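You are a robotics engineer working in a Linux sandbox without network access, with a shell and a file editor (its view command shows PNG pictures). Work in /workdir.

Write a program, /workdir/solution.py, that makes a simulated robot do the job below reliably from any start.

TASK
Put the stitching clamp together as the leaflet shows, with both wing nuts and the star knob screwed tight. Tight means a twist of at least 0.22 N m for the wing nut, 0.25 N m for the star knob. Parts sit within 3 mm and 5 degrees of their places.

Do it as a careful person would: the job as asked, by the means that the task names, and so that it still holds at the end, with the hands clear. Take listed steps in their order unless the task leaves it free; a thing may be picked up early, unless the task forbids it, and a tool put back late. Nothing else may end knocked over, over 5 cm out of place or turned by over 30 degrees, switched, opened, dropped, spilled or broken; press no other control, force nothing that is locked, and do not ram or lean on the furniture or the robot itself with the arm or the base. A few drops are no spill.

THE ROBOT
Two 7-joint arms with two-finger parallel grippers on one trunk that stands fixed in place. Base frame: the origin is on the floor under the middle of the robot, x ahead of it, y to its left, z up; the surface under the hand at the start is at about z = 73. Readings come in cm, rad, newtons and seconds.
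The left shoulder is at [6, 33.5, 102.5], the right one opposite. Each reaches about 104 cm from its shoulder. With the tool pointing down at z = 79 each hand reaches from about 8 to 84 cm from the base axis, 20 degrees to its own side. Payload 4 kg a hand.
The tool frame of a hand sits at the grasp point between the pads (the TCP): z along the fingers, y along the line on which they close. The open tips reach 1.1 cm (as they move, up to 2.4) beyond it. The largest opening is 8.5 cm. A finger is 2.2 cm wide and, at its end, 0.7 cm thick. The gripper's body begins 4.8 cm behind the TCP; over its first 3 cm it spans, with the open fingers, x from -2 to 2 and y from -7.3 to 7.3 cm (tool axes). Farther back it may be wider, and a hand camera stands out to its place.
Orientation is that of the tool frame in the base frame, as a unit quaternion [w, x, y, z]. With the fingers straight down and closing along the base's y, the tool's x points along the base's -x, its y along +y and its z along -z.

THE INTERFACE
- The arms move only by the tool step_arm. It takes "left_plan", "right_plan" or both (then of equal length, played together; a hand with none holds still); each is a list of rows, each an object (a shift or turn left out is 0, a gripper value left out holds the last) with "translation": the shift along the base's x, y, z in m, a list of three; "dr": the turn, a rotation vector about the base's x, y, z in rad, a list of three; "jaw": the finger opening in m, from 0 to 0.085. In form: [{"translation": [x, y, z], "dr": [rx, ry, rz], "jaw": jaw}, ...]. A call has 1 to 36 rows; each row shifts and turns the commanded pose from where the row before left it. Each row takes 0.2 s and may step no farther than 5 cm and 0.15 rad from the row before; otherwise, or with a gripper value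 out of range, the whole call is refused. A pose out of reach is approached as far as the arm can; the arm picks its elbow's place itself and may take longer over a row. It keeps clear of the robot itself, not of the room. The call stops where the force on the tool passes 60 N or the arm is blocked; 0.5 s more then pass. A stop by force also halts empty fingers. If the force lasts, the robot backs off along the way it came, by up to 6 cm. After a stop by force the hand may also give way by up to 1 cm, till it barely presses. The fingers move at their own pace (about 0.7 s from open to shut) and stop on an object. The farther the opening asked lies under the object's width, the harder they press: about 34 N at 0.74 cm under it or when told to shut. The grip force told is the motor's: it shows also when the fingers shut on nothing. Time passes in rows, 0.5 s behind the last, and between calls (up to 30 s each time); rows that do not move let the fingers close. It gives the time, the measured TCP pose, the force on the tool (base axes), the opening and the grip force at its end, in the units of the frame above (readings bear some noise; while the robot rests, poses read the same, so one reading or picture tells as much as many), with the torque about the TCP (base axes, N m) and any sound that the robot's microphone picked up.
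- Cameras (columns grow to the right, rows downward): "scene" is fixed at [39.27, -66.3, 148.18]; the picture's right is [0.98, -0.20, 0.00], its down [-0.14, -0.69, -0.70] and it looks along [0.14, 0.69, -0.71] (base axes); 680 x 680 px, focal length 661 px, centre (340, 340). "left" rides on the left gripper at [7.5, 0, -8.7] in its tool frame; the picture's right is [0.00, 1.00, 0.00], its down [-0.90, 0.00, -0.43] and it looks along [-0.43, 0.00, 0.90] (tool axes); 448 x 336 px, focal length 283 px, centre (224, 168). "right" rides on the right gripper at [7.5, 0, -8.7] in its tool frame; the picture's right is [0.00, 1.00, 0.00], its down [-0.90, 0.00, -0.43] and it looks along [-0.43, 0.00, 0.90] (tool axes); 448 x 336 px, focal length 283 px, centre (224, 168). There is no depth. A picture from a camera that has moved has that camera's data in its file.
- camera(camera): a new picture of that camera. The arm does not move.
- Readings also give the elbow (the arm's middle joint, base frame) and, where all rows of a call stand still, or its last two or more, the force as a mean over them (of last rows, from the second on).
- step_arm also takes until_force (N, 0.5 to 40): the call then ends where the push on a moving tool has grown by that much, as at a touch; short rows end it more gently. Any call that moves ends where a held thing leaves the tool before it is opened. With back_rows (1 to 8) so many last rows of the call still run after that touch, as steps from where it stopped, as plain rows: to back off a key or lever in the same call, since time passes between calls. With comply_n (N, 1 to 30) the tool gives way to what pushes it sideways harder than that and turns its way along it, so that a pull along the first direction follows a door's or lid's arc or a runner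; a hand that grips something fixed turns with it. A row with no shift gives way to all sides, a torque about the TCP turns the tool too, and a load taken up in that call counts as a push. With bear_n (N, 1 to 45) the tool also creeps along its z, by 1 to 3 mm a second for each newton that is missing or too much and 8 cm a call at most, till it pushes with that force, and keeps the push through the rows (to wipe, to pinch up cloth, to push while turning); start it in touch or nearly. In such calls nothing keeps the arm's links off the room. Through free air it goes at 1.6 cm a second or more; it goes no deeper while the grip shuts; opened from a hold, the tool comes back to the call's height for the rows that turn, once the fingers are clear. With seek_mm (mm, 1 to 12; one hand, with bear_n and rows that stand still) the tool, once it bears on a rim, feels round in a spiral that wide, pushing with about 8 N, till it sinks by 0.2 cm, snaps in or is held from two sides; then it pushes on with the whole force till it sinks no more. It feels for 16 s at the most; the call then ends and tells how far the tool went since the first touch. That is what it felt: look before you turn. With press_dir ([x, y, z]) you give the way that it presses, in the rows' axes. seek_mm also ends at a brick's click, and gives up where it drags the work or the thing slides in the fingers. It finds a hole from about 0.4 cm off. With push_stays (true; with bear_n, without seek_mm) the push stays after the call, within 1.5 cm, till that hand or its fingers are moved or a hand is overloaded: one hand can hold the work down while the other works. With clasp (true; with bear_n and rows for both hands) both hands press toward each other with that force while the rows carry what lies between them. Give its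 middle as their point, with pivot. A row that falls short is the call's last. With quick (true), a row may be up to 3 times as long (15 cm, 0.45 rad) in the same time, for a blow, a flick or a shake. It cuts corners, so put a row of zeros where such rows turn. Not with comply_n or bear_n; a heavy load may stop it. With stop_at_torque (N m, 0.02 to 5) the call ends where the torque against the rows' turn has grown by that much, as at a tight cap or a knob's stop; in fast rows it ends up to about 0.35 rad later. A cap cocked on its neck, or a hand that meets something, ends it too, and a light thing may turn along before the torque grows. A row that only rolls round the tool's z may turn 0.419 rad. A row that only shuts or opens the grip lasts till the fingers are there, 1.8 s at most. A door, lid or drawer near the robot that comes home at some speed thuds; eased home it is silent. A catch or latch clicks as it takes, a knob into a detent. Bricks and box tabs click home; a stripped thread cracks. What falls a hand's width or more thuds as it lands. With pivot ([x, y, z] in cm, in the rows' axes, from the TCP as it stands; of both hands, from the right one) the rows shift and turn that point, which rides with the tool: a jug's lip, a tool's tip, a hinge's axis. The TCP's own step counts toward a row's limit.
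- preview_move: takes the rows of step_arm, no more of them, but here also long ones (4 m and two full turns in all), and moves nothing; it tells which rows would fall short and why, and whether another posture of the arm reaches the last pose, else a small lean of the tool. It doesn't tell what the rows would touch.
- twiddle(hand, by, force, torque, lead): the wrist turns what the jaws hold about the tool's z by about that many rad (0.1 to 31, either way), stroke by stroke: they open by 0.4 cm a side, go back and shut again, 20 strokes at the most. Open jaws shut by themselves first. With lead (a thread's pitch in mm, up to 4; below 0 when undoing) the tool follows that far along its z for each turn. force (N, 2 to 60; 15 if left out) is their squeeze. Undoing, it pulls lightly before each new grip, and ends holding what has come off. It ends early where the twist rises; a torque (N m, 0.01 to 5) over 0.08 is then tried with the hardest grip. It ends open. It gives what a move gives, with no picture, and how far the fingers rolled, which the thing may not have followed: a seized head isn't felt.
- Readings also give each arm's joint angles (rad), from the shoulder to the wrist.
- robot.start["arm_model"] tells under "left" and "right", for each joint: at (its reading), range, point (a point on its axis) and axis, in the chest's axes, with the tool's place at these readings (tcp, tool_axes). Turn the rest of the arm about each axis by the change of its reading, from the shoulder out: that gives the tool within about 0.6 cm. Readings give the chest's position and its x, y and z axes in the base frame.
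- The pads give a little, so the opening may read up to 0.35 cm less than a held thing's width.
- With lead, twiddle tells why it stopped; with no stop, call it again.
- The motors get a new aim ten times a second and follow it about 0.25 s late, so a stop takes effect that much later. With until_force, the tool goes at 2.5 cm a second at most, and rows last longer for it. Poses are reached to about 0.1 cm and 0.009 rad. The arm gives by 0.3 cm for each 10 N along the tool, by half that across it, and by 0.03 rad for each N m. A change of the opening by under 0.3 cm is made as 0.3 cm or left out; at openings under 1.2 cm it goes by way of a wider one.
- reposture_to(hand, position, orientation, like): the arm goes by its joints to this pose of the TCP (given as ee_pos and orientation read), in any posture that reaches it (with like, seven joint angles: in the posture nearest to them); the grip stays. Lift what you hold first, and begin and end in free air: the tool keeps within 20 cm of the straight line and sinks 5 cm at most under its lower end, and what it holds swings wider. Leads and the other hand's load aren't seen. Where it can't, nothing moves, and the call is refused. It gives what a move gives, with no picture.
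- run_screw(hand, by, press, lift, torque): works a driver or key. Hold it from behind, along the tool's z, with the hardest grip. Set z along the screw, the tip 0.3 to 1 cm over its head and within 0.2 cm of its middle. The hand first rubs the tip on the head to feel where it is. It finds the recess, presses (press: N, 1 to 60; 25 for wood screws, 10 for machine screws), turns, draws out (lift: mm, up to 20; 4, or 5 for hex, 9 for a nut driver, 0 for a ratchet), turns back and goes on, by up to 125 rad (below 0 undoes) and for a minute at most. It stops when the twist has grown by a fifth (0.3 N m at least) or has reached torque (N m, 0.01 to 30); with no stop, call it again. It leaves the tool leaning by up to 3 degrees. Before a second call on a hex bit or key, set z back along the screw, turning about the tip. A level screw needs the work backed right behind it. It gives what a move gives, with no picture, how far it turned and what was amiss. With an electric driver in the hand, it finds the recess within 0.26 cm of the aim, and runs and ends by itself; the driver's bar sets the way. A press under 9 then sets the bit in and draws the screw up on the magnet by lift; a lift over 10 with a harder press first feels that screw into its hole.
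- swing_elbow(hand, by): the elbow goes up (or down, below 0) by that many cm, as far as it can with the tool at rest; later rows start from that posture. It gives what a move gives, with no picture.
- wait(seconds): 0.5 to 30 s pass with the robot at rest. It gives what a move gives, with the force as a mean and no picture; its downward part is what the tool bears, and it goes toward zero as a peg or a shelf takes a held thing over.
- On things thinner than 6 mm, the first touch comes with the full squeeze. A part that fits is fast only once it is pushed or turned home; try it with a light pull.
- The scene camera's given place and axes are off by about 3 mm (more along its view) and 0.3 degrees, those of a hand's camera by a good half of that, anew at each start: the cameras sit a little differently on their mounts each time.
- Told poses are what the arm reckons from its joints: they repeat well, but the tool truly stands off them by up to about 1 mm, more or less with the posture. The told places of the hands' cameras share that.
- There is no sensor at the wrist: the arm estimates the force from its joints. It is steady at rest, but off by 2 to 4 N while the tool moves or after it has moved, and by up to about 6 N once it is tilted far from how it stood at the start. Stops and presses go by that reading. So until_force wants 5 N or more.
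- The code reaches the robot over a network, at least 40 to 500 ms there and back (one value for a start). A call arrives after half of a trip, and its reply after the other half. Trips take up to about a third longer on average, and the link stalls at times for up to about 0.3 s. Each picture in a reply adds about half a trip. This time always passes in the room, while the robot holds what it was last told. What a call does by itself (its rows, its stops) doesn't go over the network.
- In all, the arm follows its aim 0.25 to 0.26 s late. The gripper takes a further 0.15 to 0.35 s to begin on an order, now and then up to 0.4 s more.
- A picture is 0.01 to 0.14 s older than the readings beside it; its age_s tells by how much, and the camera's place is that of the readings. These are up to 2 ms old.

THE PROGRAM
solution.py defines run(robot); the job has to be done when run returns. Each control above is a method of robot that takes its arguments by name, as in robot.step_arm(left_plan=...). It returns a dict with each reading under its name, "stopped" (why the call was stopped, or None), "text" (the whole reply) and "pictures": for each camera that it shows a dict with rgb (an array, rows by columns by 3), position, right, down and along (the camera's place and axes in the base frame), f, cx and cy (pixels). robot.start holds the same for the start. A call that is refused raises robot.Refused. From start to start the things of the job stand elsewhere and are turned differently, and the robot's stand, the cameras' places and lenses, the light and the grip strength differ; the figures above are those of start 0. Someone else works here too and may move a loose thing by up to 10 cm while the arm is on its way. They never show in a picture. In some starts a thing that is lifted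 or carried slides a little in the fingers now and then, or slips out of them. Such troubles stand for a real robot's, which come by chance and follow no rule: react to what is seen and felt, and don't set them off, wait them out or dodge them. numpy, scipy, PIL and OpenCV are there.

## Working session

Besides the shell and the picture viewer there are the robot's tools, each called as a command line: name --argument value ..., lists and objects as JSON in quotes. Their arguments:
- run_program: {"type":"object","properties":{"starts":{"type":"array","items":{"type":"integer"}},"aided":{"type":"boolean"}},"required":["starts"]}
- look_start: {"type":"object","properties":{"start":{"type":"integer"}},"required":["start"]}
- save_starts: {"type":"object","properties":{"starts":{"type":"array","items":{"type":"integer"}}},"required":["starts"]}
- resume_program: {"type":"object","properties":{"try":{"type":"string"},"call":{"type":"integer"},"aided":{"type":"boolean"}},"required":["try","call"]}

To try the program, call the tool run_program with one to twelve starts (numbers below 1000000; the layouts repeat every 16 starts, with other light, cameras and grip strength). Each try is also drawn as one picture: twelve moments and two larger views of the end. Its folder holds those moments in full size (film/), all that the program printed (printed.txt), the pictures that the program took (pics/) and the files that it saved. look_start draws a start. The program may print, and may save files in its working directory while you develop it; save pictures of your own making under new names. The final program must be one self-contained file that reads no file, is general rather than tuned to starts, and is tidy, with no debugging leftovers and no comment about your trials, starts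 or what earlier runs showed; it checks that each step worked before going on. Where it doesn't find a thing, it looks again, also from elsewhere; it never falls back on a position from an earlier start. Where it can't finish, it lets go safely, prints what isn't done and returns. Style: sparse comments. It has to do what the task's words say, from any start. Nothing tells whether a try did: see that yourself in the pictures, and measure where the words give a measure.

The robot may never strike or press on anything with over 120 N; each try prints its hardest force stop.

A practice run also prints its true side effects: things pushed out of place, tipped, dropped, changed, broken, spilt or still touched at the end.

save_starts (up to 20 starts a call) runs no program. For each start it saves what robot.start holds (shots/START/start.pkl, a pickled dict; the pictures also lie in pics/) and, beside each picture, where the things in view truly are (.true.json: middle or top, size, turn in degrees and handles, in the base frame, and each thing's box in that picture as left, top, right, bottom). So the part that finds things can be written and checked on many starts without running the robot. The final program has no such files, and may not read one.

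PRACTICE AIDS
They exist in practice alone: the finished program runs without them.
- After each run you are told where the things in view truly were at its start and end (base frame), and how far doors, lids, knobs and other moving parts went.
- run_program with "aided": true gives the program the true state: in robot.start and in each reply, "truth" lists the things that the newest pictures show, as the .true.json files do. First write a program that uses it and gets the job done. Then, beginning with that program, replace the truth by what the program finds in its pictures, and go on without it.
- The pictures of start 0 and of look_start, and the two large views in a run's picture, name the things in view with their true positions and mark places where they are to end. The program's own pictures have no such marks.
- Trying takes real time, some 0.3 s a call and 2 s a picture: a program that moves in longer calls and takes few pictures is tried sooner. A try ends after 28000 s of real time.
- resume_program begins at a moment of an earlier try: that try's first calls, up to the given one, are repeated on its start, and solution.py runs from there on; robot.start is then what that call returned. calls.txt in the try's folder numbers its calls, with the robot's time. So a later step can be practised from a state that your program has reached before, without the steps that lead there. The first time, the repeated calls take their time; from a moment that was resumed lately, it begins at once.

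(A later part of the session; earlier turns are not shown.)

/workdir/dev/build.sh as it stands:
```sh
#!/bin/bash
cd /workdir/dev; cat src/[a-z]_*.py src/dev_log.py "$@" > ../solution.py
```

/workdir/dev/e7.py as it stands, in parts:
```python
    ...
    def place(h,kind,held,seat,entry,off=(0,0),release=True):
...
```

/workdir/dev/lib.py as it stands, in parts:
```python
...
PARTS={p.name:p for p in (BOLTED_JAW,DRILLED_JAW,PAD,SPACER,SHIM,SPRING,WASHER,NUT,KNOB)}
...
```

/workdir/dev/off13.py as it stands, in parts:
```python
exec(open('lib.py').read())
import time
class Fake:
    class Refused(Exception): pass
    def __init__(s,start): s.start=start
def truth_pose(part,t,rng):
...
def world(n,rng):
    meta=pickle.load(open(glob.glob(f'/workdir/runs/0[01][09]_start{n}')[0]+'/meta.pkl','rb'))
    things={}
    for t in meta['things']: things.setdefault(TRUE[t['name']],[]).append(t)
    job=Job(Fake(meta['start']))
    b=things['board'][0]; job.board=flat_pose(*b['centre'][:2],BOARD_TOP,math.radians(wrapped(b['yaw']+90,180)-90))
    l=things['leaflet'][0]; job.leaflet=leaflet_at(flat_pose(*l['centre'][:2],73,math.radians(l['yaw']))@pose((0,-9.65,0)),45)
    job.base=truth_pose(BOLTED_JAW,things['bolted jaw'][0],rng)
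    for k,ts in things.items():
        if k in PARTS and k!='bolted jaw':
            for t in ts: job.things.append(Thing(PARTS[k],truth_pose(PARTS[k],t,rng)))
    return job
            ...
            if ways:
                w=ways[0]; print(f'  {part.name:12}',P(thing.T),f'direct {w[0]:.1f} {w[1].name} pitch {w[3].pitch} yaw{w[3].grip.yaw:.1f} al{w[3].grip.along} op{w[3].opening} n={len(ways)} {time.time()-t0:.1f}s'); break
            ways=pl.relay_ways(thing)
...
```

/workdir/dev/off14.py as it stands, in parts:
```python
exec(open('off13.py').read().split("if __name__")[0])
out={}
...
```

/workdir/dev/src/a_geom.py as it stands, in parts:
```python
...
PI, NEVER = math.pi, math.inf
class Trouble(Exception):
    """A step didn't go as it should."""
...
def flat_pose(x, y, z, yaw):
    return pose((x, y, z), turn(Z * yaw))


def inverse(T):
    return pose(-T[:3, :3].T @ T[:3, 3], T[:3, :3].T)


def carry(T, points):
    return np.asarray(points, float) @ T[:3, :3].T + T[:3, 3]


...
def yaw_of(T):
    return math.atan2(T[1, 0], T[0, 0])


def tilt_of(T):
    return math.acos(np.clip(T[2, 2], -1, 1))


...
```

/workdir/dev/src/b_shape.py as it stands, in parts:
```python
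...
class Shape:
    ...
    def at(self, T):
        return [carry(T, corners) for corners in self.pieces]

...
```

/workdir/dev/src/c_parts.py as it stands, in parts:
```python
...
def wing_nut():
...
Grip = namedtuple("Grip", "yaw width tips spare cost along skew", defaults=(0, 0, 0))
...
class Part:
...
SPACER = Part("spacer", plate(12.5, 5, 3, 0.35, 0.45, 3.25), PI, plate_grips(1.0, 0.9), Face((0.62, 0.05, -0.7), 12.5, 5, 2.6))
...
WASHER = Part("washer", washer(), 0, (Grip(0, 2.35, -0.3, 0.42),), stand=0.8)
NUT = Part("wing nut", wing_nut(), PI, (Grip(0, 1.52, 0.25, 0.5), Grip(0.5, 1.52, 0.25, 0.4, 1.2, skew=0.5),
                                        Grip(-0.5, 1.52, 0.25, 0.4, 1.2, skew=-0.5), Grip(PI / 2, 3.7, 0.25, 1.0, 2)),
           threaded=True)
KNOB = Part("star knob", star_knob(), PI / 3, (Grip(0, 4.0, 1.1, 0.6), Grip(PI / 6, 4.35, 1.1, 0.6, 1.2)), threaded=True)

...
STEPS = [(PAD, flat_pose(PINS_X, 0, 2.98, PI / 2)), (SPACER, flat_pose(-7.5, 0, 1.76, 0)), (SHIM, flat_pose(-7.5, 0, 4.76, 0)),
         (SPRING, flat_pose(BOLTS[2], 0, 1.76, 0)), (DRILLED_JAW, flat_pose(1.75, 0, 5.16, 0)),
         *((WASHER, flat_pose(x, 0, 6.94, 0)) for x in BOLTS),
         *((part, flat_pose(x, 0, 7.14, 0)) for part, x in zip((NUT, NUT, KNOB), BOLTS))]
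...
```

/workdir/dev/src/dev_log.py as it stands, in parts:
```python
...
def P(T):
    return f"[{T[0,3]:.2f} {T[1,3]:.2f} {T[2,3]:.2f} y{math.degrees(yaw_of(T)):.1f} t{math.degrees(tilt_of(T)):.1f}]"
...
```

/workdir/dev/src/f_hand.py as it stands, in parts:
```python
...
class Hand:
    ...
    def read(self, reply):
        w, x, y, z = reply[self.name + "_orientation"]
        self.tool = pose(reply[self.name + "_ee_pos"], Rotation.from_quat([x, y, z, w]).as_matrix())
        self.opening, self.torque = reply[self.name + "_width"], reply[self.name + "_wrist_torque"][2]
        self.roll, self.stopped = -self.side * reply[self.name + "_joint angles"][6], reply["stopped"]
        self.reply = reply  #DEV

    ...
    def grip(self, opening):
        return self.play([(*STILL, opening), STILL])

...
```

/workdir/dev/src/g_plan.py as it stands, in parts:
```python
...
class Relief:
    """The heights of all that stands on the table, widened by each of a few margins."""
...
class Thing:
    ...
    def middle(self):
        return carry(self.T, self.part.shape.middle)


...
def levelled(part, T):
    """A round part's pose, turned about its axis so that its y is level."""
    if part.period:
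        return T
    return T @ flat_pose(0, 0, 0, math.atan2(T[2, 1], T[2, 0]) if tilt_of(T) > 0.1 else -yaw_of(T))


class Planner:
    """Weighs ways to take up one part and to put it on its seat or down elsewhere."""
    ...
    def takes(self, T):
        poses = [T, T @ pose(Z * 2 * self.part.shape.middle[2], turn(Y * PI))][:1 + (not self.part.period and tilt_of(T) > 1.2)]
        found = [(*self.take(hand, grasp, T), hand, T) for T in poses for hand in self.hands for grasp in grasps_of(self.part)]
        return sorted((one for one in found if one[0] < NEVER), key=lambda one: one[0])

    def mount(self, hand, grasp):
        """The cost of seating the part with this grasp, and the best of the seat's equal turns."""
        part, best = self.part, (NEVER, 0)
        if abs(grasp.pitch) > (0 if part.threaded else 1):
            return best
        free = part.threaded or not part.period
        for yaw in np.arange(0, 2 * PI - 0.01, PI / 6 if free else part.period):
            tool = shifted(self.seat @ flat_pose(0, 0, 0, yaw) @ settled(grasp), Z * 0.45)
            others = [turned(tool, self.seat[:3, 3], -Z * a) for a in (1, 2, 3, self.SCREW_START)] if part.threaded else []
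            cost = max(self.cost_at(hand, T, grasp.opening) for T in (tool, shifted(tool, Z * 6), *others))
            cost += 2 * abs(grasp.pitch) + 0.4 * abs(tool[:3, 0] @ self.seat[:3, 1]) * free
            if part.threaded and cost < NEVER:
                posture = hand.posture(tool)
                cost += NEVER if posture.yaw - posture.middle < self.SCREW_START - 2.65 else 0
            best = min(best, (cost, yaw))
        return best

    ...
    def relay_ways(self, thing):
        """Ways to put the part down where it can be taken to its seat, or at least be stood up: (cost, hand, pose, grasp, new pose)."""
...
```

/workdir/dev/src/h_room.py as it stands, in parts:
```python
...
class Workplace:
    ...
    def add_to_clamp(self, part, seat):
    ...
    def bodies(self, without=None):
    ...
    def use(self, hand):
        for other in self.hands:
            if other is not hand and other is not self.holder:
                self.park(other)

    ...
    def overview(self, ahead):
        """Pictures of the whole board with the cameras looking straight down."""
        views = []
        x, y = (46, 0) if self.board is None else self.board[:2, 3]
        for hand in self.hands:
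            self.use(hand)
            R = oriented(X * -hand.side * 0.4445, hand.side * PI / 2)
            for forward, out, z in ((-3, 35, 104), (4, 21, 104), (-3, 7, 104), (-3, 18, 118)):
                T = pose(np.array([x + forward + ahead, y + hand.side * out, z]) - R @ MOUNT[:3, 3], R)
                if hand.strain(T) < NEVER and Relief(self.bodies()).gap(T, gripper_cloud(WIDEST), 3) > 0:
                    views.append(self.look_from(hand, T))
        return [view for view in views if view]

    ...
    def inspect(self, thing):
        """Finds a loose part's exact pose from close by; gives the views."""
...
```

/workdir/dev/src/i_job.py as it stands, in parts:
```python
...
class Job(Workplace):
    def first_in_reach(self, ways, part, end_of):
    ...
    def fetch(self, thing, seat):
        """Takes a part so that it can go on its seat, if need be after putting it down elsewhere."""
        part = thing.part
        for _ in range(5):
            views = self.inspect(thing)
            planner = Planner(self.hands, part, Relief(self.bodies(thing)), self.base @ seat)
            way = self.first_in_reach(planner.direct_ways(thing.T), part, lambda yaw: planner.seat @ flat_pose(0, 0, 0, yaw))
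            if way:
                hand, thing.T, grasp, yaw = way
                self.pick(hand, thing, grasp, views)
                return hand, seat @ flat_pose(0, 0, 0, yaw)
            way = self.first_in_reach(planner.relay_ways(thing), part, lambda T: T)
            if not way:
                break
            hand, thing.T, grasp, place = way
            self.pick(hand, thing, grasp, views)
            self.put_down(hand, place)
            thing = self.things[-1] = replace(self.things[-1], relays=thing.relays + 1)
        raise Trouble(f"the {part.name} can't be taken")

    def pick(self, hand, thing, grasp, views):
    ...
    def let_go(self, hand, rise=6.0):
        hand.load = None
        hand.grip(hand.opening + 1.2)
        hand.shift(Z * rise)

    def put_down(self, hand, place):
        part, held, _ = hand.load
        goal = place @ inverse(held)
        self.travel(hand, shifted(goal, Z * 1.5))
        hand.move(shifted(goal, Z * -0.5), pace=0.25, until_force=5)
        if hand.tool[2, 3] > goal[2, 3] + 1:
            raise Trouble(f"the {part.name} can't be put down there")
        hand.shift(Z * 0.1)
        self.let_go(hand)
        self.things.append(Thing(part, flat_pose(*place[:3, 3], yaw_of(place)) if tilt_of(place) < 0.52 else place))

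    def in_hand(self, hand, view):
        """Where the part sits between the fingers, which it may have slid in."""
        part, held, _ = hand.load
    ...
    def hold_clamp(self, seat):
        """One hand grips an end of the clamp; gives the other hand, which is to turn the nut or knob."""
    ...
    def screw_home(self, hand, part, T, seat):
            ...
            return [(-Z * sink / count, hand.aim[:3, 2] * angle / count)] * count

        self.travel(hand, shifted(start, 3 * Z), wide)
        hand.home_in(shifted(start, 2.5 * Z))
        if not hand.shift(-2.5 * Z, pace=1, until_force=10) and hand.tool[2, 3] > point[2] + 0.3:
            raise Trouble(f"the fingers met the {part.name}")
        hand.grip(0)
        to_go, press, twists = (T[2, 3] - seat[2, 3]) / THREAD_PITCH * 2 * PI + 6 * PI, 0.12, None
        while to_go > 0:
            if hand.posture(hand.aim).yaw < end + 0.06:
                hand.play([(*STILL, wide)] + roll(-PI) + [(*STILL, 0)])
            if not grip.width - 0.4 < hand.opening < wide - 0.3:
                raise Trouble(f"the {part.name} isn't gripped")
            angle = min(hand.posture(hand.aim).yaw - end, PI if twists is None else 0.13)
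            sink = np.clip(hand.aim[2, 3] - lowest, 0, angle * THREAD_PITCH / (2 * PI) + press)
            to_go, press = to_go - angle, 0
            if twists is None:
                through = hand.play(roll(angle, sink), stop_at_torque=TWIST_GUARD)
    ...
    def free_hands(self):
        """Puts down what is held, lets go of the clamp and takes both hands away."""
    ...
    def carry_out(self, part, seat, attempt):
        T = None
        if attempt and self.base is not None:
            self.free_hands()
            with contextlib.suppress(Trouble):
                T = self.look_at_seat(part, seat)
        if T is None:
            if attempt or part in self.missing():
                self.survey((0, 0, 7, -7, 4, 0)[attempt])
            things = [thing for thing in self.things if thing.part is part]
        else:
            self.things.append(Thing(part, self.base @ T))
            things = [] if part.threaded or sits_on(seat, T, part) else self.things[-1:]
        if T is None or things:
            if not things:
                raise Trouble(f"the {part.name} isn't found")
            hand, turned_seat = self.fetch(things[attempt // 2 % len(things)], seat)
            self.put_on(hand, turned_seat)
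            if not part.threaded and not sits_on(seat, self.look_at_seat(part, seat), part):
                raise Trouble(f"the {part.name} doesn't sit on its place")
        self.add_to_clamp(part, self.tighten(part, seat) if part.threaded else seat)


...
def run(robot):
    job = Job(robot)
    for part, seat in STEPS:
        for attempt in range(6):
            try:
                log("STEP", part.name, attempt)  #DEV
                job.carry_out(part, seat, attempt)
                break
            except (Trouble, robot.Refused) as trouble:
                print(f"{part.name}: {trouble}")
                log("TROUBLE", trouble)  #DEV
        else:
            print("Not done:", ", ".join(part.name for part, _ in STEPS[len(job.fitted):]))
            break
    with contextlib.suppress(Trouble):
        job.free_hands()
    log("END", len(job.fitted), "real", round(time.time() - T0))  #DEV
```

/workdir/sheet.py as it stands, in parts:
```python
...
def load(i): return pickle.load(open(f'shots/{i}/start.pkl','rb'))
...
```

```bash
cd /workdir/dev; export OMP_NUM_THREADS=1 OPENBLAS_NUM_THREADS=1
python3 - <<'E'
import re
s=open('off13.py').read()
s=s.replace("""            for t in ts: job.things.append(Thing(PARTS[k],truth_pose(PARTS[k],t,rng)))""","""            for i,t in enumerate(ts): job.things.append(Thing(PARTS[k],levelled(PARTS[k],ODD[n,k,i]) if t['tilt']>3 and (n,k,i) in ODD else truth_pose(PARTS[k],t,rng)))""")
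s=s.replace("import time\n","import time\nODD=pickle.load(open('odd_poses.pkl','rb'))\n")
s=s.replace("w=ways[0]; print(f'  {part.name:12}',P(thing.T),f'direct","w=ways[0]; (w[0]>3.3 or k) and print(f'  {part.name:12}',P(thing.T),f'direct")
open('off13.py','w').write(s)
s=open('src/c_parts.py').read()
old=s[s.index('NUT = Part('):s.index('KNOB = Part(')]
new='''NUT = Part("wing nut", wing_nut(), PI, (*(Grip(yaw, 1.52, 0.25, 0.45, 2.4 * abs(yaw), skew=yaw) for yaw in (0, 0.5, -0.5)),
                                        *(Grip(PI / 2, 3.7, 0.25, 1.0, 2 + abs(x), x) for x in (0, 0.5, -0.5)),
                                        Grip(0, 0.31, 1.05, 0.55, 5, 1.4), Grip(0, 0.31, 1.05, 0.55, 5, -1.4)), threaded=True)
'''
s=s.replace(old,new)
open('src/c_parts.py','w').write(s)
E
python3 off13.py 16 17 18 19 20 21 22 23 > /tmp/a.txt 2>&1 & python3 off13.py 24 25 26 27 28 29 30 31 > /tmp/b.txt 2>&1; wait; cat /tmp/a.txt /tmp/b.txt
```

```text
== layout 0 base [60.40 2.70 74.50 y-89.0 t0.0] missing []
  wing nut     [66.30 3.60 74.50 y-67.0 t0.0] NO WAY
== layout 1 base [51.90 4.80 74.50 y-91.0 t0.0] missing []
  wing nut     [47.20 1.90 74.50 y88.0 t0.0] RELAY 7.5 left pitch 0.25 yaw1.6 al0 op5.7 -> [42.50 22.75 74.50 y90.0 t0.0] 2.9s
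  wing nut     [42.50 22.75 74.50 y90.0 t0.0] direct 1.3 left pitch 0.0 yaw0.0 al0 op3.5 n=56 1.1s
  star knob    [53.81 -32.49 73.61 y38.1 t46.2] RELAY 3.4 right pitch 0.5 yaw0.0 al0 op6.0 -> [42.00 -8.75 74.50 y120.0 t0.0] 2.5s
  star knob    [42.00 -8.75 74.50 y120.0 t0.0] direct 1.5 left pitch 0.0 yaw0.0 al0 op6.0 n=40 0.6s
== layout 2 base [46.50 0.40 74.50 y-90.0 t0.0] missing []
  wing nut     [29.90 -36.80 73.00 y169.0 t0.0] direct 7.7 right pitch 0.0 yaw0.0 al-1.4 op2.3 n=2 0.2s
== layout 3 base [53.60 4.70 74.50 y91.0 t0.0] missing []
  spacer       [67.23 40.25 73.99 y-105.3 t15.7] RELAY 4.8 left pitch -0.5 yaw0.0 al0 op7.0 -> [59.50 27.50 74.50 y120.0 t0.0] 1.8s
  spacer       [59.50 27.50 74.50 y120.0 t0.0] direct 1.6 left pitch 0.0 yaw0.0 al0 op7.0 n=66 0.2s
== layout 4 base [51.40 6.30 74.50 y-91.0 t0.0] missing []
== layout 5 base [51.50 -4.80 74.50 y-89.0 t0.0] missing []
  wing nut     [31.81 -6.22 73.30 y29.5 t31.3] RELAY 8.4 left pitch 0.5 yaw-0.5 al0 op3.5 -> [41.50 12.75 74.50 y120.0 t0.0] 2.3s
  wing nut     [41.50 12.75 74.50 y120.0 t0.0] direct 1.5 left pitch 0.0 yaw0.0 al0 op3.5 n=56 1.2s
  wing nut     [61.20 -21.70 74.50 y-116.0 t0.0] direct 4.5 right pitch 0.0 yaw0.0 al0 op2.5 n=24 0.6s
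== layout 6 base [46.50 10.30 74.50 y-90.0 t0.0] missing []
  spacer       [59.11 39.41 73.80 y87.3 t19.4] RELAY 3.8 left pitch 0.0 yaw0.0 al0 op7.0 -> [43.00 -13.75 74.50 y180.0 t0.0] 1.7s
  spacer       [43.00 -13.75 74.50 y180.0 t0.0] direct 1.5 right pitch 0.0 yaw0.0 al0 op7.0 n=104 0.3s
  wing nut     [25.53 4.48 74.19 y115.6 t119.6] RELAY 30.5 right pitch -2.5 yaw1.6 al0.5 op5.7 -> [40.00 -20.18 75.66 y60.0 t119.6] 4.1s
  wing nut     [40.00 -20.18 75.66 y60.0 t119.6] RELAY 15.8 left pitch -1.25 yaw1.6 al0 op5.7 -> [36.76 27.58 74.87 y-30.0 t28.6] 5.3s
  wing nut     [36.76 27.58 74.50 y-30.0 t0.0] direct 1.2 left pitch 0.0 yaw0.0 al0 op3.5 n=50 1.0s
  wing nut     [39.30 -26.30 73.00 y-4.0 t0.0] direct 6.9 left pitch 0.0 yaw0.0 al-1.4 op2.3 n=12 0.4s
== layout 7 base [50.70 4.60 74.50 y-89.0 t0.0] missing []
== layout 8 base [45.30 -0.40 74.50 y92.0 t0.0] missing []
== layout 9 base [44.30 -8.60 74.50 y85.0 t0.0] missing []
  wing nut     [32.50 -34.80 74.50 y-175.0 t0.0] direct 3.5 right pitch 0.0 yaw0.0 al0 op3.5 n=24 0.6s
  wing nut     [44.90 -29.50 74.50 y176.0 t0.0] direct 3.8 right pitch 0.0 yaw-0.5 al0 op3.5 n=21 0.6s
== layout 10 base [61.40 0.70 74.50 y-89.0 t0.0] missing []
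  spacer       [72.22 33.26 74.25 y-33.8 t12.7] RELAY 5.1 left pitch 0.75 yaw0.0 al0 op7.0 -> [66.25 23.50 74.50 y0.0 t0.0] 1.6s
  spacer       [66.25 23.50 74.50 y0.0 t0.0] direct 2.0 left pitch 0.0 yaw0.0 al0 op7.0 n=44 0.2s
  spring       [42.58 -12.54 73.58 y3.5 t89.5] direct 5.3 left pitch 1.0 yaw0.0 al0 op3.4 n=2 0.1s
  wing nut     [70.60 -5.10 74.50 y65.0 t0.0] RELAY 9.0 right pitch 0.0 yaw-0.5 al0 op3.5 -> [49.00 2.50 74.50 y-60.0 t0.0] 1.8s
  wing nut     [49.00 2.50 74.50 y-60.0 t0.0] direct 2.3 left pitch 0.0 yaw0.0 al0 op3.5 n=24 1.0s
  wing nut     [44.40 -36.20 73.00 y169.0 t0.0] direct 5.8 right pitch 0.0 yaw1.6 al0 op5.7 n=12 0.5s
== layout 11 base [46.50 -9.00 74.50 y-89.0 t0.0] missing []
  wing nut     [26.10 -35.00 73.00 y-93.0 t0.0] direct 6.6 left pitch 0.0 yaw1.6 al0 op5.7 n=10 0.4s
  wing nut     [56.10 -11.70 74.50 y30.0 t0.0] direct 3.5 left pitch 0.0 yaw0.0 al0 op3.5 n=27 0.8s
== layout 12 base [64.30 -10.30 74.50 y94.0 t0.0] missing []
  spacer       [66.30 26.20 74.50 y139.0 t0.0] direct 3.3 left pitch 0.5 yaw0.0 al0 op7.0 n=20 0.2s
  wing nut     [56.80 -41.20 73.00 y163.0 t0.0] direct 7.1 right pitch 0.0 yaw0.0 al-1.4 op2.3 n=4 0.2s
  star knob    [36.66 -27.10 73.53 y-3.7 t45.7] RELAY 4.2 left pitch 0.5 yaw0.0 al0 op6.0 -> [47.00 13.00 74.50 y90.0 t0.0] 2.5s
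  star knob    [47.00 13.00 74.50 y90.0 t0.0] direct 2.0 right pitch 0.0 yaw0.0 al0 op6.0 n=20 0.6s
== layout 13 base [50.80 10.30 74.50 y-93.0 t0.0] missing []
  wing nut     [59.80 -13.10 74.50 y9.0 t0.0] direct 4.1 left pitch 0.0 yaw0.0 al0 op3.5 n=20 0.9s
  star knob    [60.25 -25.46 74.22 y-55.0 t62.6] RELAY 4.4 right pitch 0.75 yaw0.0 al0 op6.0 -> [41.50 12.75 74.50 y0.0 t0.0] 5.0s
  star knob    [41.50 12.75 74.50 y0.0 t0.0] direct 1.1 left pitch 0.0 yaw0.0 al0 op6.0 n=42 0.5s
== layout 14 base [51.00 2.70 74.50 y-89.0 t0.0] missing []
  wing nut     [58.70 -2.20 74.50 y110.0 t0.0] direct 4.4 left pitch 0.0 yaw1.6 al0 op5.7 n=26 0.9s
== layout 15 base [64.70 0.20 74.50 y90.0 t0.0] missing []
  star knob    [60.60 -32.80 74.50 y-47.0 t0.0] RELAY 2.8 right pitch 0.75 yaw0.0 al0 op6.0 -> [49.00 1.75 74.50 y-0.0 t0.0] 2.2s
  star knob    [49.00 1.75 74.50 y0.0 t0.0] direct 1.5 left pitch 0.0 yaw0.0 al0 op6.0 n=20 0.6s
```

```bash
cd /workdir/dev; export OMP_NUM_THREADS=1 OPENBLAS_NUM_THREADS=1
python3 - <<'E'
def sub(f,a,b):
    s=open(f).read(); assert s.count(a)==1,(f,a,s.count(a)); open(f,'w').write(s.replace(a,b))
sub('src/g_plan.py',"if abs(grasp.pitch) > (0 if part.threaded else 1):","if abs(grasp.pitch) > (0 if part.threaded else 1) or grasp.grip.cost >= 2:")
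sub('src/i_job.py','''            way = self.first_in_reach(planner.relay_ways(thing), part, lambda T: T)
            if not way:
                break
            hand, thing.T, grasp, place = way
            self.pick(hand, thing, grasp, views)
            self.put_down(hand, place)
            thing = self.things[-1] = replace(self.things[-1], relays=thing.relays + 1)
        raise Trouble(f"the {part.name} can't be taken")
''','''            self.relay(thing, planner, views)
        raise Trouble(f"the {part.name} can't be taken")

    def relay(self, thing, planner, views):
        way = self.first_in_reach(planner.relay_ways(thing), thing.part, lambda T: T)
        if not way:
            raise Trouble(f"the {thing.part.name} can't be taken")
        hand, thing.T, grasp, place = way
        self.pick(hand, thing, grasp, views)
        self.put_down(hand, place)
        thing.T = flat_pose(*place[:3, 3], yaw_of(place)) if tilt_of(place) < 0.52 else place
        thing.relays += 1
        self.things.append(thing)

    def make_room(self):
        """Moves small parts away that would be much harder to take beside the finished stack."""
        stack = [body for part, seat in STEPS if part.face for body in part.shape.at(self.base @ seat)]
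        for thing in [t for t in self.things if not t.part.face]:
            seat = self.base @ next(seat for part, seat in STEPS if part is thing.part)
            now, later = (Planner(self.hands, thing.part, Relief(self.bodies(thing) + more), seat) for more in ([], stack))
            if (np.abs(carry(inverse(self.base), thing.middle())[:2]) < (22, 10)).all() and later.ease(thing) > now.ease(thing) + 2:
                self.relay(thing, now, self.inspect(thing))
''')
sub('src/i_job.py','''        self.let_go(hand)
        self.things.append(Thing(part, flat_pose(*place[:3, 3], yaw_of(place)) if tilt_of(place) < 0.52 else place))
''','''        self.let_go(hand)
''')
sub('src/g_plan.py','''    def mount(self, hand, grasp):''','''    def ease(self, thing):
        return min([NEVER] + [cost for cost, *_ in self.takes(thing.T)])

    def mount(self, hand, grasp):''')
sub('src/i_job.py','''            things = [thing for thing in self.things if thing.part is part]
''','''            if part is SPACER and attempt < 2:
                self.make_room()
            things = [thing for thing in self.things if thing.part is part]
''')
sub('src/i_job.py','''        while to_go > 0:
''','''        to_go = min(to_go, DEV.get("turn", NEVER))  #DEV
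        while to_go > 0:
''')
sub('src/i_job.py','''            self.let_go(hand)
        raise Trouble(f"the {part.name} doesn't come tight")''','''            self.let_go(hand)
            if "turn" in DEV:  #DEV
                self.free_hands()  #DEV
                return T  #DEV
        raise Trouble(f"the {part.name} doesn't come tight")''')
sub('src/i_job.py','''    job = Job(robot)
    for part, seat in STEPS:''','''    job = Job(robot)
    for part, seat in STEPS[:DEV.get("steps", 11)]:  #DEV
    #FINAL for part, seat in STEPS:''')
sub('src/h_room.py','''        views = []
        x, y = (46, 0)''','''        views = []
        self.use(None)
        x, y = (46, 0)''')
open('src/dev_log.py','a').write('DEV = {}\n')
open('lib.py','a').write('DEV = {}\n')
E
cat >> off13.py <<'E'
E
cat > off15.py <<'E'
exec(open('off13.py').read().split("if __name__")[0])
rng=np.random.default_rng(0)
class Stop(Exception): pass
def log(*a): print(*a,end=';')
for n in range(16,32):
    job=world(n,rng); print('\n== layout',n%16,P(job.base),end=' ')
    job.relay=lambda t,pl,v: print('EARLY',t.part.name,P(t.T),[ (round(w[0],1),w[1].name,w[3].pitch,w[3].grip,P(w[4])) for w in pl.relay_ways(t)[:1]]); job.inspect=lambda t:None
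    job.make_room()
    job.use=lambda h:None
    for h in job.hands: h.reaches=lambda *a:False
    for part,seat in STEPS:
        if part.threaded:
            print('\n   ',part.name,end=' ')
            try: job.hold_clamp(seat)
            except Trouble: pass
        job.things.remove([t for t in job.things if t.part is part][0]); job.add_to_clamp(part,seat)
E
python3 off15.py
```

```text
== layout 0 [60.40 2.70 74.50 y-89.0 t0.0] EARLY wing nut [66.30 3.60 74.50 y-67.0 t0.0] [(np.float64(7.0), 'left', np.float64(0.25), Grip(yaw=0, width=1.52, tips=0.25, spare=0.45, cost=0.0, along=0, skew=0), '[66.50 22.75 74.50 y-60.0 t0.0]')]

    wing nut   hold right 1.6;  hold right 1.7;  hold left inf;  hold left inf;
    wing nut   hold right 1.9;  hold right 2.0;  hold left inf;  hold left inf;
    star knob   hold left 1.7;  hold left 1.7;  hold right inf;  hold right inf;
== layout 1 [51.90 4.80 74.50 y-91.0 t0.0] 
    wing nut   hold right 1.5;  hold right 1.8;  hold left inf;  hold left inf;
    wing nut   hold right 1.8;  hold right 2.1;  hold left inf;  hold left inf;
    star knob   hold left 1.6;  hold left 2.0;  hold right inf;  hold right inf;
== layout 2 [46.50 0.40 74.50 y-90.0 t0.0] 
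    wing nut   hold right 1.6;  hold right 2.1;  hold left inf;  hold left inf;
    wing nut   hold right 1.9;  hold right 2.4;  hold left inf;  hold left inf;
    star knob   hold left 1.6;  hold left 2.1;  hold right inf;  hold right inf;
== layout 3 [53.60 4.70 74.50 y91.0 t0.0] 
    wing nut   hold left 1.6;  hold left 1.9;  hold right inf;  hold right inf;
    wing nut   hold left 1.9;  hold left 2.3;  hold right inf;  hold right inf;
    star knob   hold right 1.5;  hold right 1.7;  hold left inf;  hold left inf;
== layout 4 [51.40 6.30 74.50 y-91.0 t0.0] 
    wing nut   hold right 1.5;  hold right 1.8;  hold left 15.1;  hold left inf;
    wing nut   hold right 1.8;  hold right 2.1;  hold left 14.7;  hold left inf;
    star knob   hold left 1.7;  hold left 2.0;  hold right inf;  hold right inf;
== layout 5 [51.50 -4.80 74.50 y-89.0 t0.0] 
    wing nut   hold right 1.6;  hold right 2.0;  hold left inf;  hold left inf;
    wing nut   hold right 2.0;  hold right 2.3;  hold left inf;  hold left inf;
    star knob   hold left 1.5;  hold left 1.8;  hold right 14.5;  hold right inf;
== layout 6 [46.50 10.30 74.50 y-90.0 t0.0] 
    wing nut   hold right 1.4;  hold right 1.5;  hold left 13.1;  hold left 13.9;
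    wing nut   hold right 1.7;  hold right 1.9;  hold left 13.0;  hold left 13.8;
    star knob   hold left 1.9;  hold left 2.3;  hold right inf;  hold right inf;
== layout 7 [50.70 4.60 74.50 y-89.0 t0.0] 
    wing nut   hold right 1.5;  hold right 1.8;  hold left inf;  hold left inf;
    wing nut   hold right 1.8;  hold right 2.1;  hold left inf;  hold left inf;
    star knob   hold left 1.6;  hold left 2.0;  hold right inf;  hold right inf;
== layout 8 [45.30 -0.40 74.50 y92.0 t0.0] 
    wing nut   hold left 1.6;  hold left 2.0;  hold right inf;  hold right inf;
    wing nut   hold left 1.9;  hold left 2.3;  hold right inf;  hold right inf;
    star knob   hold right 1.6;  hold right 2.1;  hold left inf;  hold left inf;
== layout 9 [44.30 -8.60 74.50 y85.0 t0.0] 
    wing nut   hold left 1.4;  hold left 1.8;  hold right 12.9;  hold right inf;
    wing nut   hold left 1.7;  hold left 2.1;  hold right 13.1;  hold right inf;
    star knob   hold right 2.0;  hold left inf;  hold left inf;  hold right inf;
== layout 10 [61.40 0.70 74.50 y-89.0 t0.0] EARLY wing nut [70.60 -5.10 74.50 y65.0 t0.0] [(np.float64(4.5), 'right', np.float64(0.25), Grip(yaw=0, width=1.52, tips=0.25, spare=0.45, cost=0.0, along=0, skew=0), '[46.50 20.50 74.50 y90.0 t0.0]')]

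    wing nut   hold right 1.6;  hold right 1.7;  hold left inf;  hold left inf;
    wing nut   hold right 1.9;  hold right 2.0;  hold left inf;  hold left inf;
    star knob   hold left 1.6;  hold left 1.7;  hold right inf;  hold right inf;
== layout 11 [46.50 -9.00 74.50 y-89.0 t0.0] 
    wing nut   hold right 1.9;  hold right 2.2;  hold left inf;  hold left inf;
    wing nut   hold right 2.3;  hold right 2.6;  hold left inf;  hold left inf;
    star knob   hold left 1.4;  hold left 1.5;  hold right 12.7;  hold right 13.0;
== layout 12 [64.30 -10.30 74.50 y94.0 t0.0] 
    wing nut   hold left 1.5;  hold left 1.7;  hold right inf;  hold right inf;
    wing nut   hold left 1.8;  hold left 2.0;  hold right inf;  hold right inf;
    star knob   hold right 2.9;  hold right 3.0;  hold left inf;  hold left inf;
== layout 13 [50.80 10.30 74.50 y-93.0 t0.0] 
    wing nut   hold right 1.4;  hold right 1.5;  hold left inf;  hold left inf;
    wing nut   hold right 1.8;  hold right 1.8;  hold left 12.9;  hold left 14.3;
    star knob   hold left 1.8;  hold left 2.1;  hold right inf;  hold right inf;
== layout 14 [51.00 2.70 74.50 y-89.0 t0.0] EARLY wing nut [58.70 -2.20 74.50 y110.0 t0.0] [(np.float64(3.6), 'right', np.float64(-0.25), Grip(yaw=0, width=1.52, tips=0.25, spare=0.45, cost=0.0, along=0, skew=0), '[43.75 -17.50 74.50 y60.0 t0.0]')]

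    wing nut   hold right 1.5;  hold right 1.9;  hold left inf;  hold left inf;
    wing nut   hold right 1.8;  hold right 2.2;  hold left inf;  hold left inf;
    star knob   hold left 1.6;  hold left 2.0;  hold right inf;  hold right inf;
== layout 15 [64.70 0.20 74.50 y90.0 t0.0] 
    wing nut   hold left 1.5;  hold left 1.7;  hold right inf;  hold right inf;
    wing nut   hold left 1.9;  hold left 2.1;  hold right inf;  hold right inf;
    star knob   hold right 1.6;  hold right 1.8;  hold left inf;  hold left inf;
```

```bash
cd /workdir/dev; echo 'DEV["turn"] = 6.0' > p1.py; ./build.sh p1.py; python3 -c "import ast;ast.parse(open('../solution.py').read())"
```

```text
(no output)
```

run_program --starts '[4,0,3,9]'

```text
start 4: the program ran to its end; ended at 622 s after 307 calls; force stops 0; side effects: none; picture: runs/014_start4/film.png
truly, at the start (base frame, cm): bolted clamp jaw middle [51.4, 6.3, 78.6], turned -91.0 degrees; spacer block middle [59.9, 34.2, 76.0], turned -76.0 degrees; leather shim middle [47.3, 33.1, 75.5], turned -91.0 degrees; jaw pad middle [38.3, 33.3, 75.5], turned -91.0 degrees; clamp spring middle [33.4, -22.8, 76.2], turned -3.0 degrees; drilled clamp jaw middle [40.4, 6.8, 77.0], turned -91.0 degrees; clamp washer middle [37.5, -15.2, 75.4], turned -91.0 degrees; clamp washer middle [37.4, -20.7, 75.4], turned -91.0 degrees; wing nut middle [43.1, -25.5, 75.5], turned -18.0 degrees; wing nut middle [32.3, -8.3, 75.5], turned -146.0 degrees; star knob middle [59.3, -5.7, 75.7], turned 109.0 degrees; stitching clamp leaflet middle [77.9, -1.8, 86.3], turned -91.0 degrees; stitching clamp work board middle [47.3, 5.6, 74.9], turned -91.0 degrees
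truly, at the end (base frame, cm): bolted clamp jaw middle [51.4, 6.3, 78.6], turned -91.0 degrees; spacer block middle [51.5, 13.9, 77.8], turned -91.0 degrees; leather shim middle [51.5, 13.9, 79.5], turned -91.0 degrees; jaw pad middle [51.1, -8.7, 77.7], turned -1.0 degrees; drilled clamp jaw middle [51.3, 4.6, 79.8], turned -91.0 degrees; clamp washer middle [37.5, -15.2, 75.4], turned -91.0 degrees; wing nut middle [32.3, -8.3, 75.5], turned -146.0 degrees; star knob middle [59.3, -5.7, 75.7], turned 109.0 degrees
drilled jaw: the bolted jaw isn't where it was
drilled jaw: no camera can be brought near
drilled jaw: no camera can be brought near
drilled jaw: the drilled jaw isn't found
drilled jaw: no camera can be brought near
drilled jaw: the drilled jaw isn't where it was
Not done: drilled jaw, washer, washer, washer, wing nut, wing nut, star knob

start 0: the program ran to its end; ended at 894 s after 430 calls; force stops 0; side effects: none; picture: runs/014_start0/film.png
truly, at the start (base frame, cm): bolted clamp jaw middle [60.4, 2.7, 78.6], turned -89.0 degrees; spacer block middle [68.8, 33.4, 76.0], turned 36.0 degrees; leather shim middle [55.3, 29.3, 75.5], turned -89.0 degrees; jaw pad middle [46.3, 29.1, 75.5], turned -89.0 degrees; clamp spring middle [70.8, -26.7, 76.2], turned -157.0 degrees; drilled clamp jaw middle [49.4, 2.7, 77.0], turned -89.0 degrees; clamp washer middle [47.4, -19.4, 75.4], turned -89.0 degrees; clamp washer middle [47.5, -24.9, 75.4], turned -89.0 degrees; clamp washer middle [47.6, -30.4, 75.4], turned -89.0 degrees; wing nut middle [66.3, 3.6, 75.5], turned -67.0 degrees; wing nut middle [53.0, -26.1, 75.5], turned 17.0 degrees; star knob middle [62.7, -28.5, 75.7], turned -55.0 degrees; stitching clamp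 work board middle [56.4, 1.8, 74.9], turned -89.0 degrees
truly, at the end (base frame, cm): bolted clamp jaw middle [60.3, 2.3, 78.6], turned -87.0 degrees; spacer block middle [60.0, 9.7, 77.8], turned -87.0 degrees; leather shim middle [60.0, 9.7, 79.5], turned -87.0 degrees; jaw pad middle [61.0, -12.8, 77.7], turned 3.0 degrees; drilled clamp jaw middle [60.4, 0.5, 79.8], turned -87.0 degrees; clamp washer middle [47.4, -19.4, 75.4], turned -89.0 degrees; clamp washer middle [47.5, -24.9, 75.4], turned -89.0 degrees; clamp washer middle [47.6, -30.4, 75.4], turned -89.0 degrees; wing nut middle [47.1, 23.2, 75.5], turned -60.0 degrees; wing nut middle [53.0, -26.1, 75.5], turned 17.0 degrees; star knob middle [62.7, -28.5, 75.7], turned -55.0 degrees
jaw pad: the jaw pad doesn't go on
drilled jaw: the bolted jaw isn't where it was
drilled jaw: the bolted jaw isn't where it was
drilled jaw: the bolted jaw isn't found
drilled jaw: the drilled jaw isn't found
drilled jaw: no camera can be brought near
drilled jaw: the bolted jaw isn't found
Not done: drilled jaw, washer, washer, washer, wing nut, wing nut, star knob

start 3: the program ran to its end; ended at 1051 s after 539 calls; force stops 0; side effects: none; picture: runs/014_start3/film.png
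truly, at the start (base frame, cm): bolted clamp jaw middle [53.6, 4.7, 78.6], turned 91.0 degrees; spacer block middle [67.6, 40.2, 75.6], turned -105.0 degrees; leather shim middle [50.5, 34.1, 75.5], turned -90.0 degrees; jaw pad middle [41.5, 34.1, 75.5], turned -90.0 degrees; clamp spring middle [54.9, -25.4, 76.2], turned -90.0 degrees; drilled clamp jaw middle [44.1, 7.6, 77.0], turned -90.0 degrees; clamp washer middle [41.7, -14.4, 75.4], turned -90.0 degrees; clamp washer middle [41.7, -19.9, 75.4], turned -90.0 degrees; clamp washer middle [41.7, -25.4, 75.4], turned -90.0 degrees; wing nut middle [66.0, -19.0, 75.5], turned 10.0 degrees; wing nut middle [64.4, 2.6, 75.5], turned -169.0 degrees; star knob middle [48.9, -25.3, 75.7], turned -37.0 degrees; stitching clamp work board middle [51.1, 6.6, 74.9], turned -90.0 degrees
truly, at the end (base frame, cm): bolted clamp jaw middle [53.7, 4.6, 78.6], turned 91.0 degrees; spacer block middle [53.9, -2.9, 77.8], turned 91.0 degrees; leather shim middle [53.9, -2.8, 79.5], turned 91.0 degrees; jaw pad middle [53.5, 19.6, 77.7], turned 1.0 degrees; drilled clamp jaw middle [53.8, 6.3, 79.8], turned 91.0 degrees; clamp washer middle [47.8, -17.1, 74.6], turned -60.0 degrees; clamp washer middle [53.3, -7.6, 81.7], turned 137.0 degrees; clamp washer middle [54.0, -6.1, 81.6], turned 2.0 degrees; wing nut middle [66.0, -19.0, 75.5], turned 10.0 degrees; wing nut middle [64.4, 2.6, 75.5], turned -169.0 degrees; star knob middle [48.9, -25.3, 75.7], turned -37.0 degrees
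drilled jaw: the bolted jaw isn't where it was
washer: no camera can be brought near
washer: no camera can be brought near
washer: the washer has been moved
washer: no camera can be brought near
washer: the washer doesn't go on
washer: the washer can't be taken
Not done: washer, washer, washer, wing nut, wing nut, star knob

start 9: the program ran to its end; ended at 781 s after 437 calls; force stops 0; side effects: none; picture: runs/014_start9/film.png
truly, at the start (base frame, cm): bolted clamp jaw middle [44.3, -8.6, 78.6], turned 85.0 degrees; spacer block middle [49.8, 23.4, 76.0], turned 14.0 degrees; leather shim middle [37.0, 17.1, 75.5], turned -90.0 degrees; jaw pad middle [28.0, 17.1, 75.5], turned -90.0 degrees; clamp spring middle [50.4, -42.6, 76.2], turned -159.0 degrees; drilled clamp jaw middle [30.5, -9.4, 77.0], turned -90.0 degrees; clamp washer middle [28.0, -31.4, 75.4], turned -90.0 degrees; clamp washer middle [28.0, -36.9, 75.4], turned -90.0 degrees; clamp washer middle [28.0, -42.4, 75.4], turned -90.0 degrees; wing nut middle [32.5, -34.8, 75.5], turned -175.0 degrees; wing nut middle [44.9, -29.5, 75.5], turned 176.0 degrees; star knob middle [34.2, -40.4, 75.7], turned -28.0 degrees; stitching clamp work board middle [37.5, -10.4, 74.9], turned -90.0 degrees; stitching clamp leaflet middle [64.5, -21.5, 86.3], turned -91.0 degrees
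truly, at the end (base frame, cm): bolted clamp jaw middle [44.5, -8.7, 78.6], turned 85.0 degrees; spacer block middle [43.9, -16.2, 77.8], turned -95.0 degrees; leather shim middle [43.9, -16.2, 79.5], turned 85.0 degrees; jaw pad middle [45.8, 6.2, 77.7], turned -5.0 degrees; clamp spring middle [44.9, -4.0, 78.0], turned -44.0 degrees; drilled clamp jaw middle [44.6, -6.9, 79.8], turned 85.0 degrees; clamp washer middle [43.5, -19.4, 81.6], turned -159.0 degrees; clamp washer middle [28.0, -36.9, 75.4], turned -90.0 degrees; clamp washer middle [27.7, -6.4, 74.6], turned 169.0 degrees; wing nut middle [32.5, -34.8, 75.5], turned -175.0 degrees; wing nut middle [44.9, -29.5, 75.5], turned 176.0 degrees; star knob middle [34.2, -40.4, 75.7], turned -28.0 degrees
drilled jaw: the bolted jaw isn't where it was
washer: the washer doesn't go on
washer: no camera can be brought near
washer: the fingers didn't close on the washer
washer: the fingers didn't close on the washer
washer: the washer can't be taken
washer: the washer can't be taken
Not done: washer, washer, washer, wing nut, wing nut, star knob
```

```bash
cd /workdir/runs; grep -v "^      " 014_start4/log.txt | grep -v preview | cut -c1-220
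```

```text
STEP jaw pad 0
SURVEY board [47.28 5.67 74.50 y-91.1 t0.0] 0.82 base [51.32 6.36 74.50 y-91.1 t0.1] 0.8
   drilled jaw [40.31 6.80 76.87 y-91.2 t0.1] 0.84
   spacer [59.81 34.30 74.50 y-75.6 t0.1] 0.88
   shim [47.30 33.21 75.30 y-91.0 t0.0] 0.97
   jaw pad [38.29 33.37 75.30 y89.1 t0.0] 0.84
   leaflet [[-15.5, 20.3], [29.5, 20.4]]
   star knob [59.23 -5.69 74.50 y48.3 t0.0] 0.86
   wing nut [32.22 -8.30 74.50 y33.8 t0.0] 0.84
   wing nut [43.03 -25.48 74.50 y162.0 t0.0] 0.82
   washer [37.40 -15.20 75.30 y0.1 t0.0] 0.94
   washer [37.29 -20.68 75.30 y0.4 t0.0] 0.93
   washer [37.19 -26.18 75.30 y-0.0 t0.0] 0.92
   spring [33.32 -22.82 74.45 y-3.1 t0.0] 0.72
  inspect jaw pad [38.32 33.28 75.30 y89.1 t0.0] 0.83
  way jaw pad 1.1 left pitch 0.0 Grip(yaw=0, width=4.3, tips=0, spare=0.12, cost=0, along=0, skew=0) 6.3 [51.02 -8.64 77.48 y178.9 t0.0]
  last look [38.33 33.32 75.31 y89.0 t0.1] 0.65 112
  held [0.09 0.00 0.00 y-0.0 t0.1] 0.77 slid [0.11 0.00 -0.02 y-0.0 t0.2] 0.77
  held [0.09 0.00 0.00 y-0.1 t0.2] 0.88 slid [0.11 0.00 -0.02 y-0.1 t0.1] 0.88
  base [51.33 6.34 74.49 y-90.9 t0.1] 0.89
  touch depth 0.25
  left to go 0.1
  base [51.39 6.33 74.59 y-91.0 t0.1] 0.83
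  on seat jaw pad [0.06 -0.03 0.04 y0.3 t0.4] 0.8
STEP spacer 0
  inspect spacer [59.86 34.29 74.49 y-75.7 t0.1] 0.79
  way spacer 1.5 left pitch 0.0 Grip(yaw=0, width=5.0, tips=1.0, spare=0.9, cost=0.0, along=0, skew=0) 7.0 [51.51 13.83 76.35 y-91.0 t0.0]
  last look [59.86 34.27 74.49 y-75.7 t0.1] 0.78 195
  held [0.06 -0.01 -0.02 y-0.0 t0.2] 0.75 slid [0.08 -0.00 -0.06 y0.0 t0.4] 0.79
  held [0.06 0.00 -0.02 y0.0 t0.2] 0.76 slid [0.08 -0.00 -0.06 y0.0 t0.4] 0.8
  base [51.36 6.31 74.48 y-90.9 t0.1] 0.86
  touch depth 0.46
  left to go 0.05
  base [51.39 6.32 74.56 y-90.9 t0.1] 0.72
  on seat spacer [-0.04 0.02 -0.07 y-0.2 t0.3] 0.71
STEP shim 0
  inspect shim [47.34 33.17 75.31 y-90.9 t0.1] 0.89
  way shim 1.3 left pitch 0.0 Grip(yaw=0, width=5.0, tips=-0.2, spare=0.32, cost=0.0, along=0, skew=0) 7.0 [51.51 13.82 79.32 y-90.9 t0.0]
  last look [47.35 33.16 75.32 y-90.9 t0.2] 0.9 192
  held [0.03 0.01 -0.01 y0.1 t0.1] 0.86 slid [0.04 0.01 -0.04 y0.1 t0.2] 0.87
  held [0.05 -0.01 -0.02 y0.0 t0.2] 0.86 slid [0.06 -0.01 -0.05 y0.0 t0.2] 0.88
  base [51.40 6.33 74.46 y-90.9 t0.1] 0.77
  touch depth 0.52
  left to go 0.1
  base [51.41 6.31 74.62 y-90.9 t0.1] 0.81
  on seat shim [-0.08 0.02 -0.05 y0.1 t0.7] 0.89
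STEP spring 0
  inspect spring [33.50 -22.78 74.45 y-3.1 t0.0] 0.65
  identify spring [33.50 -22.78 74.45 y-3.1 t0.0] 0.65
  way spring 1.6 right pitch 0.0 Grip(yaw=0, width=1.38, tips=1.4, spare=0.8, cost=0, along=0, skew=0) 3.4 [51.33 1.56 76.38 y-90.9 t0.0]
  last look [33.47 -22.78 74.45 y-0.0 t0.1] 0.63 79
  held [-0.04 -0.04 0.00 y-0.1 t0.2] 0.73 slid [-0.07 -0.08 -0.04 y-0.2 t1.3] 0.78
  held [-0.04 -0.04 0.00 y-0.2 t0.2] 0.69 slid [-0.09 -0.12 -0.02 y-0.4 t7.7] 0.73
  base [51.36 6.35 74.59 y-91.0 t0.1] 0.83
  touch depth 0.59
  left to go -0.12
  base [51.34 6.32 74.59 y-91.0 t0.2] 0.85
  on seat spring [-0.04 0.02 0.07 y-0.0 t0.1] 0.75
STEP drilled jaw 0
  inspect drilled jaw [40.33 6.78 76.89 y-91.1 t0.3] 0.9
  way drilled jaw 1.1 left pitch 0.0 Grip(yaw=0, width=5.0, tips=0.1, spare=0.9, cost=0, along=-1, skew=0) 7.0 [51.30 4.57 79.75 y-91.0 t0.0]
  last look [40.34 6.78 76.90 y-91.1 t0.3] 0.54 136
  held [-0.03 -0.01 0.01 y0.2 t0.2] 0.73 slid [-0.01 -0.01 0.04 y0.2 t0.4] 0.76
  held [-0.04 -0.00 0.01 y0.3 t0.1] 0.71 slid [-0.02 -0.01 0.04 y0.2 t0.3] 0.73
  base [51.39 6.41 74.54 y-91.0 t0.1] 0.78
  touch depth 0.56
  left to go 0.04
  base [51.36 6.33 74.52 y-90.9 t0.0] 0.45
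TROUBLE the bolted jaw isn't where it was
STEP drilled jaw 1
  base [51.38 6.30 74.62 y-91.0 t0.1] 0.47
SURVEY board [47.27 5.66 74.50 y-91.1 t0.0] 0.87 base [51.40 6.36 74.50 y-91.4 t0.2] 0.51
   drilled jaw [70.27 -6.26 74.77 y91.4 t28.4] 0.59
   leaflet [[-15.9, 20.6], [29.1, 19.8]]
   star knob [59.23 -5.69 74.50 y48.1 t0.0] 0.85
   wing nut [32.22 -8.31 74.50 y33.8 t0.0] 0.86
   wing nut [43.02 -25.50 74.50 y162.2 t0.0] 0.83
   washer [37.39 -15.20 75.30 y-0.1 t0.0] 0.95
   washer [37.18 -26.19 75.30 y-0.1 t0.0] 0.95
   washer [37.27 -20.69 75.30 y0.0 t0.0] 0.94
TROUBLE no camera can be brought near
STEP drilled jaw 2
  base [51.37 6.28 74.77 y-91.0 t0.1] 0.44
SURVEY board [47.29 5.68 74.50 y-91.1 t0.0] 0.81 base [50.90 6.37 76.39 y-91.4 t5.0] 0.51
   drilled jaw [78.38 3.12 77.57 y83.1 t32.5] 0.58
   leaflet [[-15.5, 20.4], [29.5, 20.4]]
   star knob [59.27 -5.69 74.50 y48.4 t0.0] 0.8
   wing nut [43.01 -25.49 74.50 y162.0 t0.0] 0.85
   wing nut [32.22 -8.31 74.50 y34.0 t0.0] 0.81
   washer [37.37 -15.18 75.30 y0.1 t0.0] 0.93
   washer [37.27 -20.69 75.30 y0.3 t0.0] 0.93
   washer [37.17 -26.19 75.30 y0.1 t0.0] 0.94
TROUBLE no camera can be brought near
STEP drilled jaw 3
  base [51.68 5.66 76.55 y-91.0 t0.1] 0.35
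SURVEY board [47.29 5.66 74.50 y-91.1 t0.0] 0.85 base [51.32 6.38 74.50 y-91.3 t0.1] 0.52
   drilled jaw [51.95 4.89 78.25 y-87.3 t8.1] 0.48
   leaflet [[-15.5, 20.3], [29.5, 20.3]]
   star knob [59.20 -5.71 74.50 y48.1 t0.0] 0.81
   wing nut [32.23 -8.30 74.50 y33.6 t0.0] 0.82
   wing nut [43.01 -25.48 74.50 y162.3 t0.0] 0.78
   washer [37.31 -20.70 75.30 y0.3 t0.0] 0.93
   washer [37.21 -26.20 75.30 y-0.2 t0.0] 0.92
   washer [37.42 -15.21 75.30 y0.3 t0.0] 0.92
TROUBLE the drilled jaw isn't found
STEP drilled jaw 4
  base [51.38 6.32 74.56 y-90.9 t0.1] 0.48
SURVEY board [47.31 5.67 74.50 y-91.0 t0.0] 0.87 base [51.41 6.37 74.50 y-91.3 t0.3] 0.53
   drilled jaw [78.92 3.15 77.18 y82.2 t28.0] 0.65
   leaflet [[-15.5, 20.4], [29.5, 20.4]]
   star knob [59.26 -5.68 74.50 y48.5 t0.0] 0.85
   wing nut [43.03 -25.51 74.50 y162.1 t0.0] 0.83
   washer [37.29 -20.69 75.30 y-0.2 t0.0] 0.94
   washer [37.20 -26.20 75.30 y0.0 t0.0] 0.94
   washer [37.40 -15.19 75.30 y-0.4 t0.0] 0.94
   wing nut [32.23 -8.30 74.50 y33.9 t0.0] 0.84
TROUBLE no camera can be brought near
STEP drilled jaw 5
  base [51.37 6.28 74.69 y-91.0 t0.1] 0.46
SURVEY board [47.27 5.65 74.50 y-91.1 t0.0] 0.87 base [51.39 6.37 74.50 y-91.5 t0.2] 0.51
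   drilled jaw [70.21 -6.32 74.79 y91.2 t27.4] 0.6
   leaflet [[-14.3, 31.2], [30.7, 31.6]]
   star knob [59.22 -5.71 74.50 y48.4 t0.0] 0.86
   wing nut [32.20 -8.32 74.50 y33.7 t0.0] 0.85
   wing nut [43.02 -25.51 74.50 y162.1 t0.0] 0.84
   washer [37.18 -26.21 75.30 y-0.0 t0.0] 0.95
   washer [37.28 -20.70 75.30 y0.0 t0.0] 0.95
   washer [37.39 -15.21 75.30 y-0.0 t0.0] 0.94
  inspect drilled jaw [70.25 -6.40 74.83 y91.4 t26.9] 0.19
  identify drilled jaw [70.51 -7.35 77.04 y-92.3 t18.2] 0.37
TROUBLE the drilled jaw isn't where it was
END 4 real 785
```

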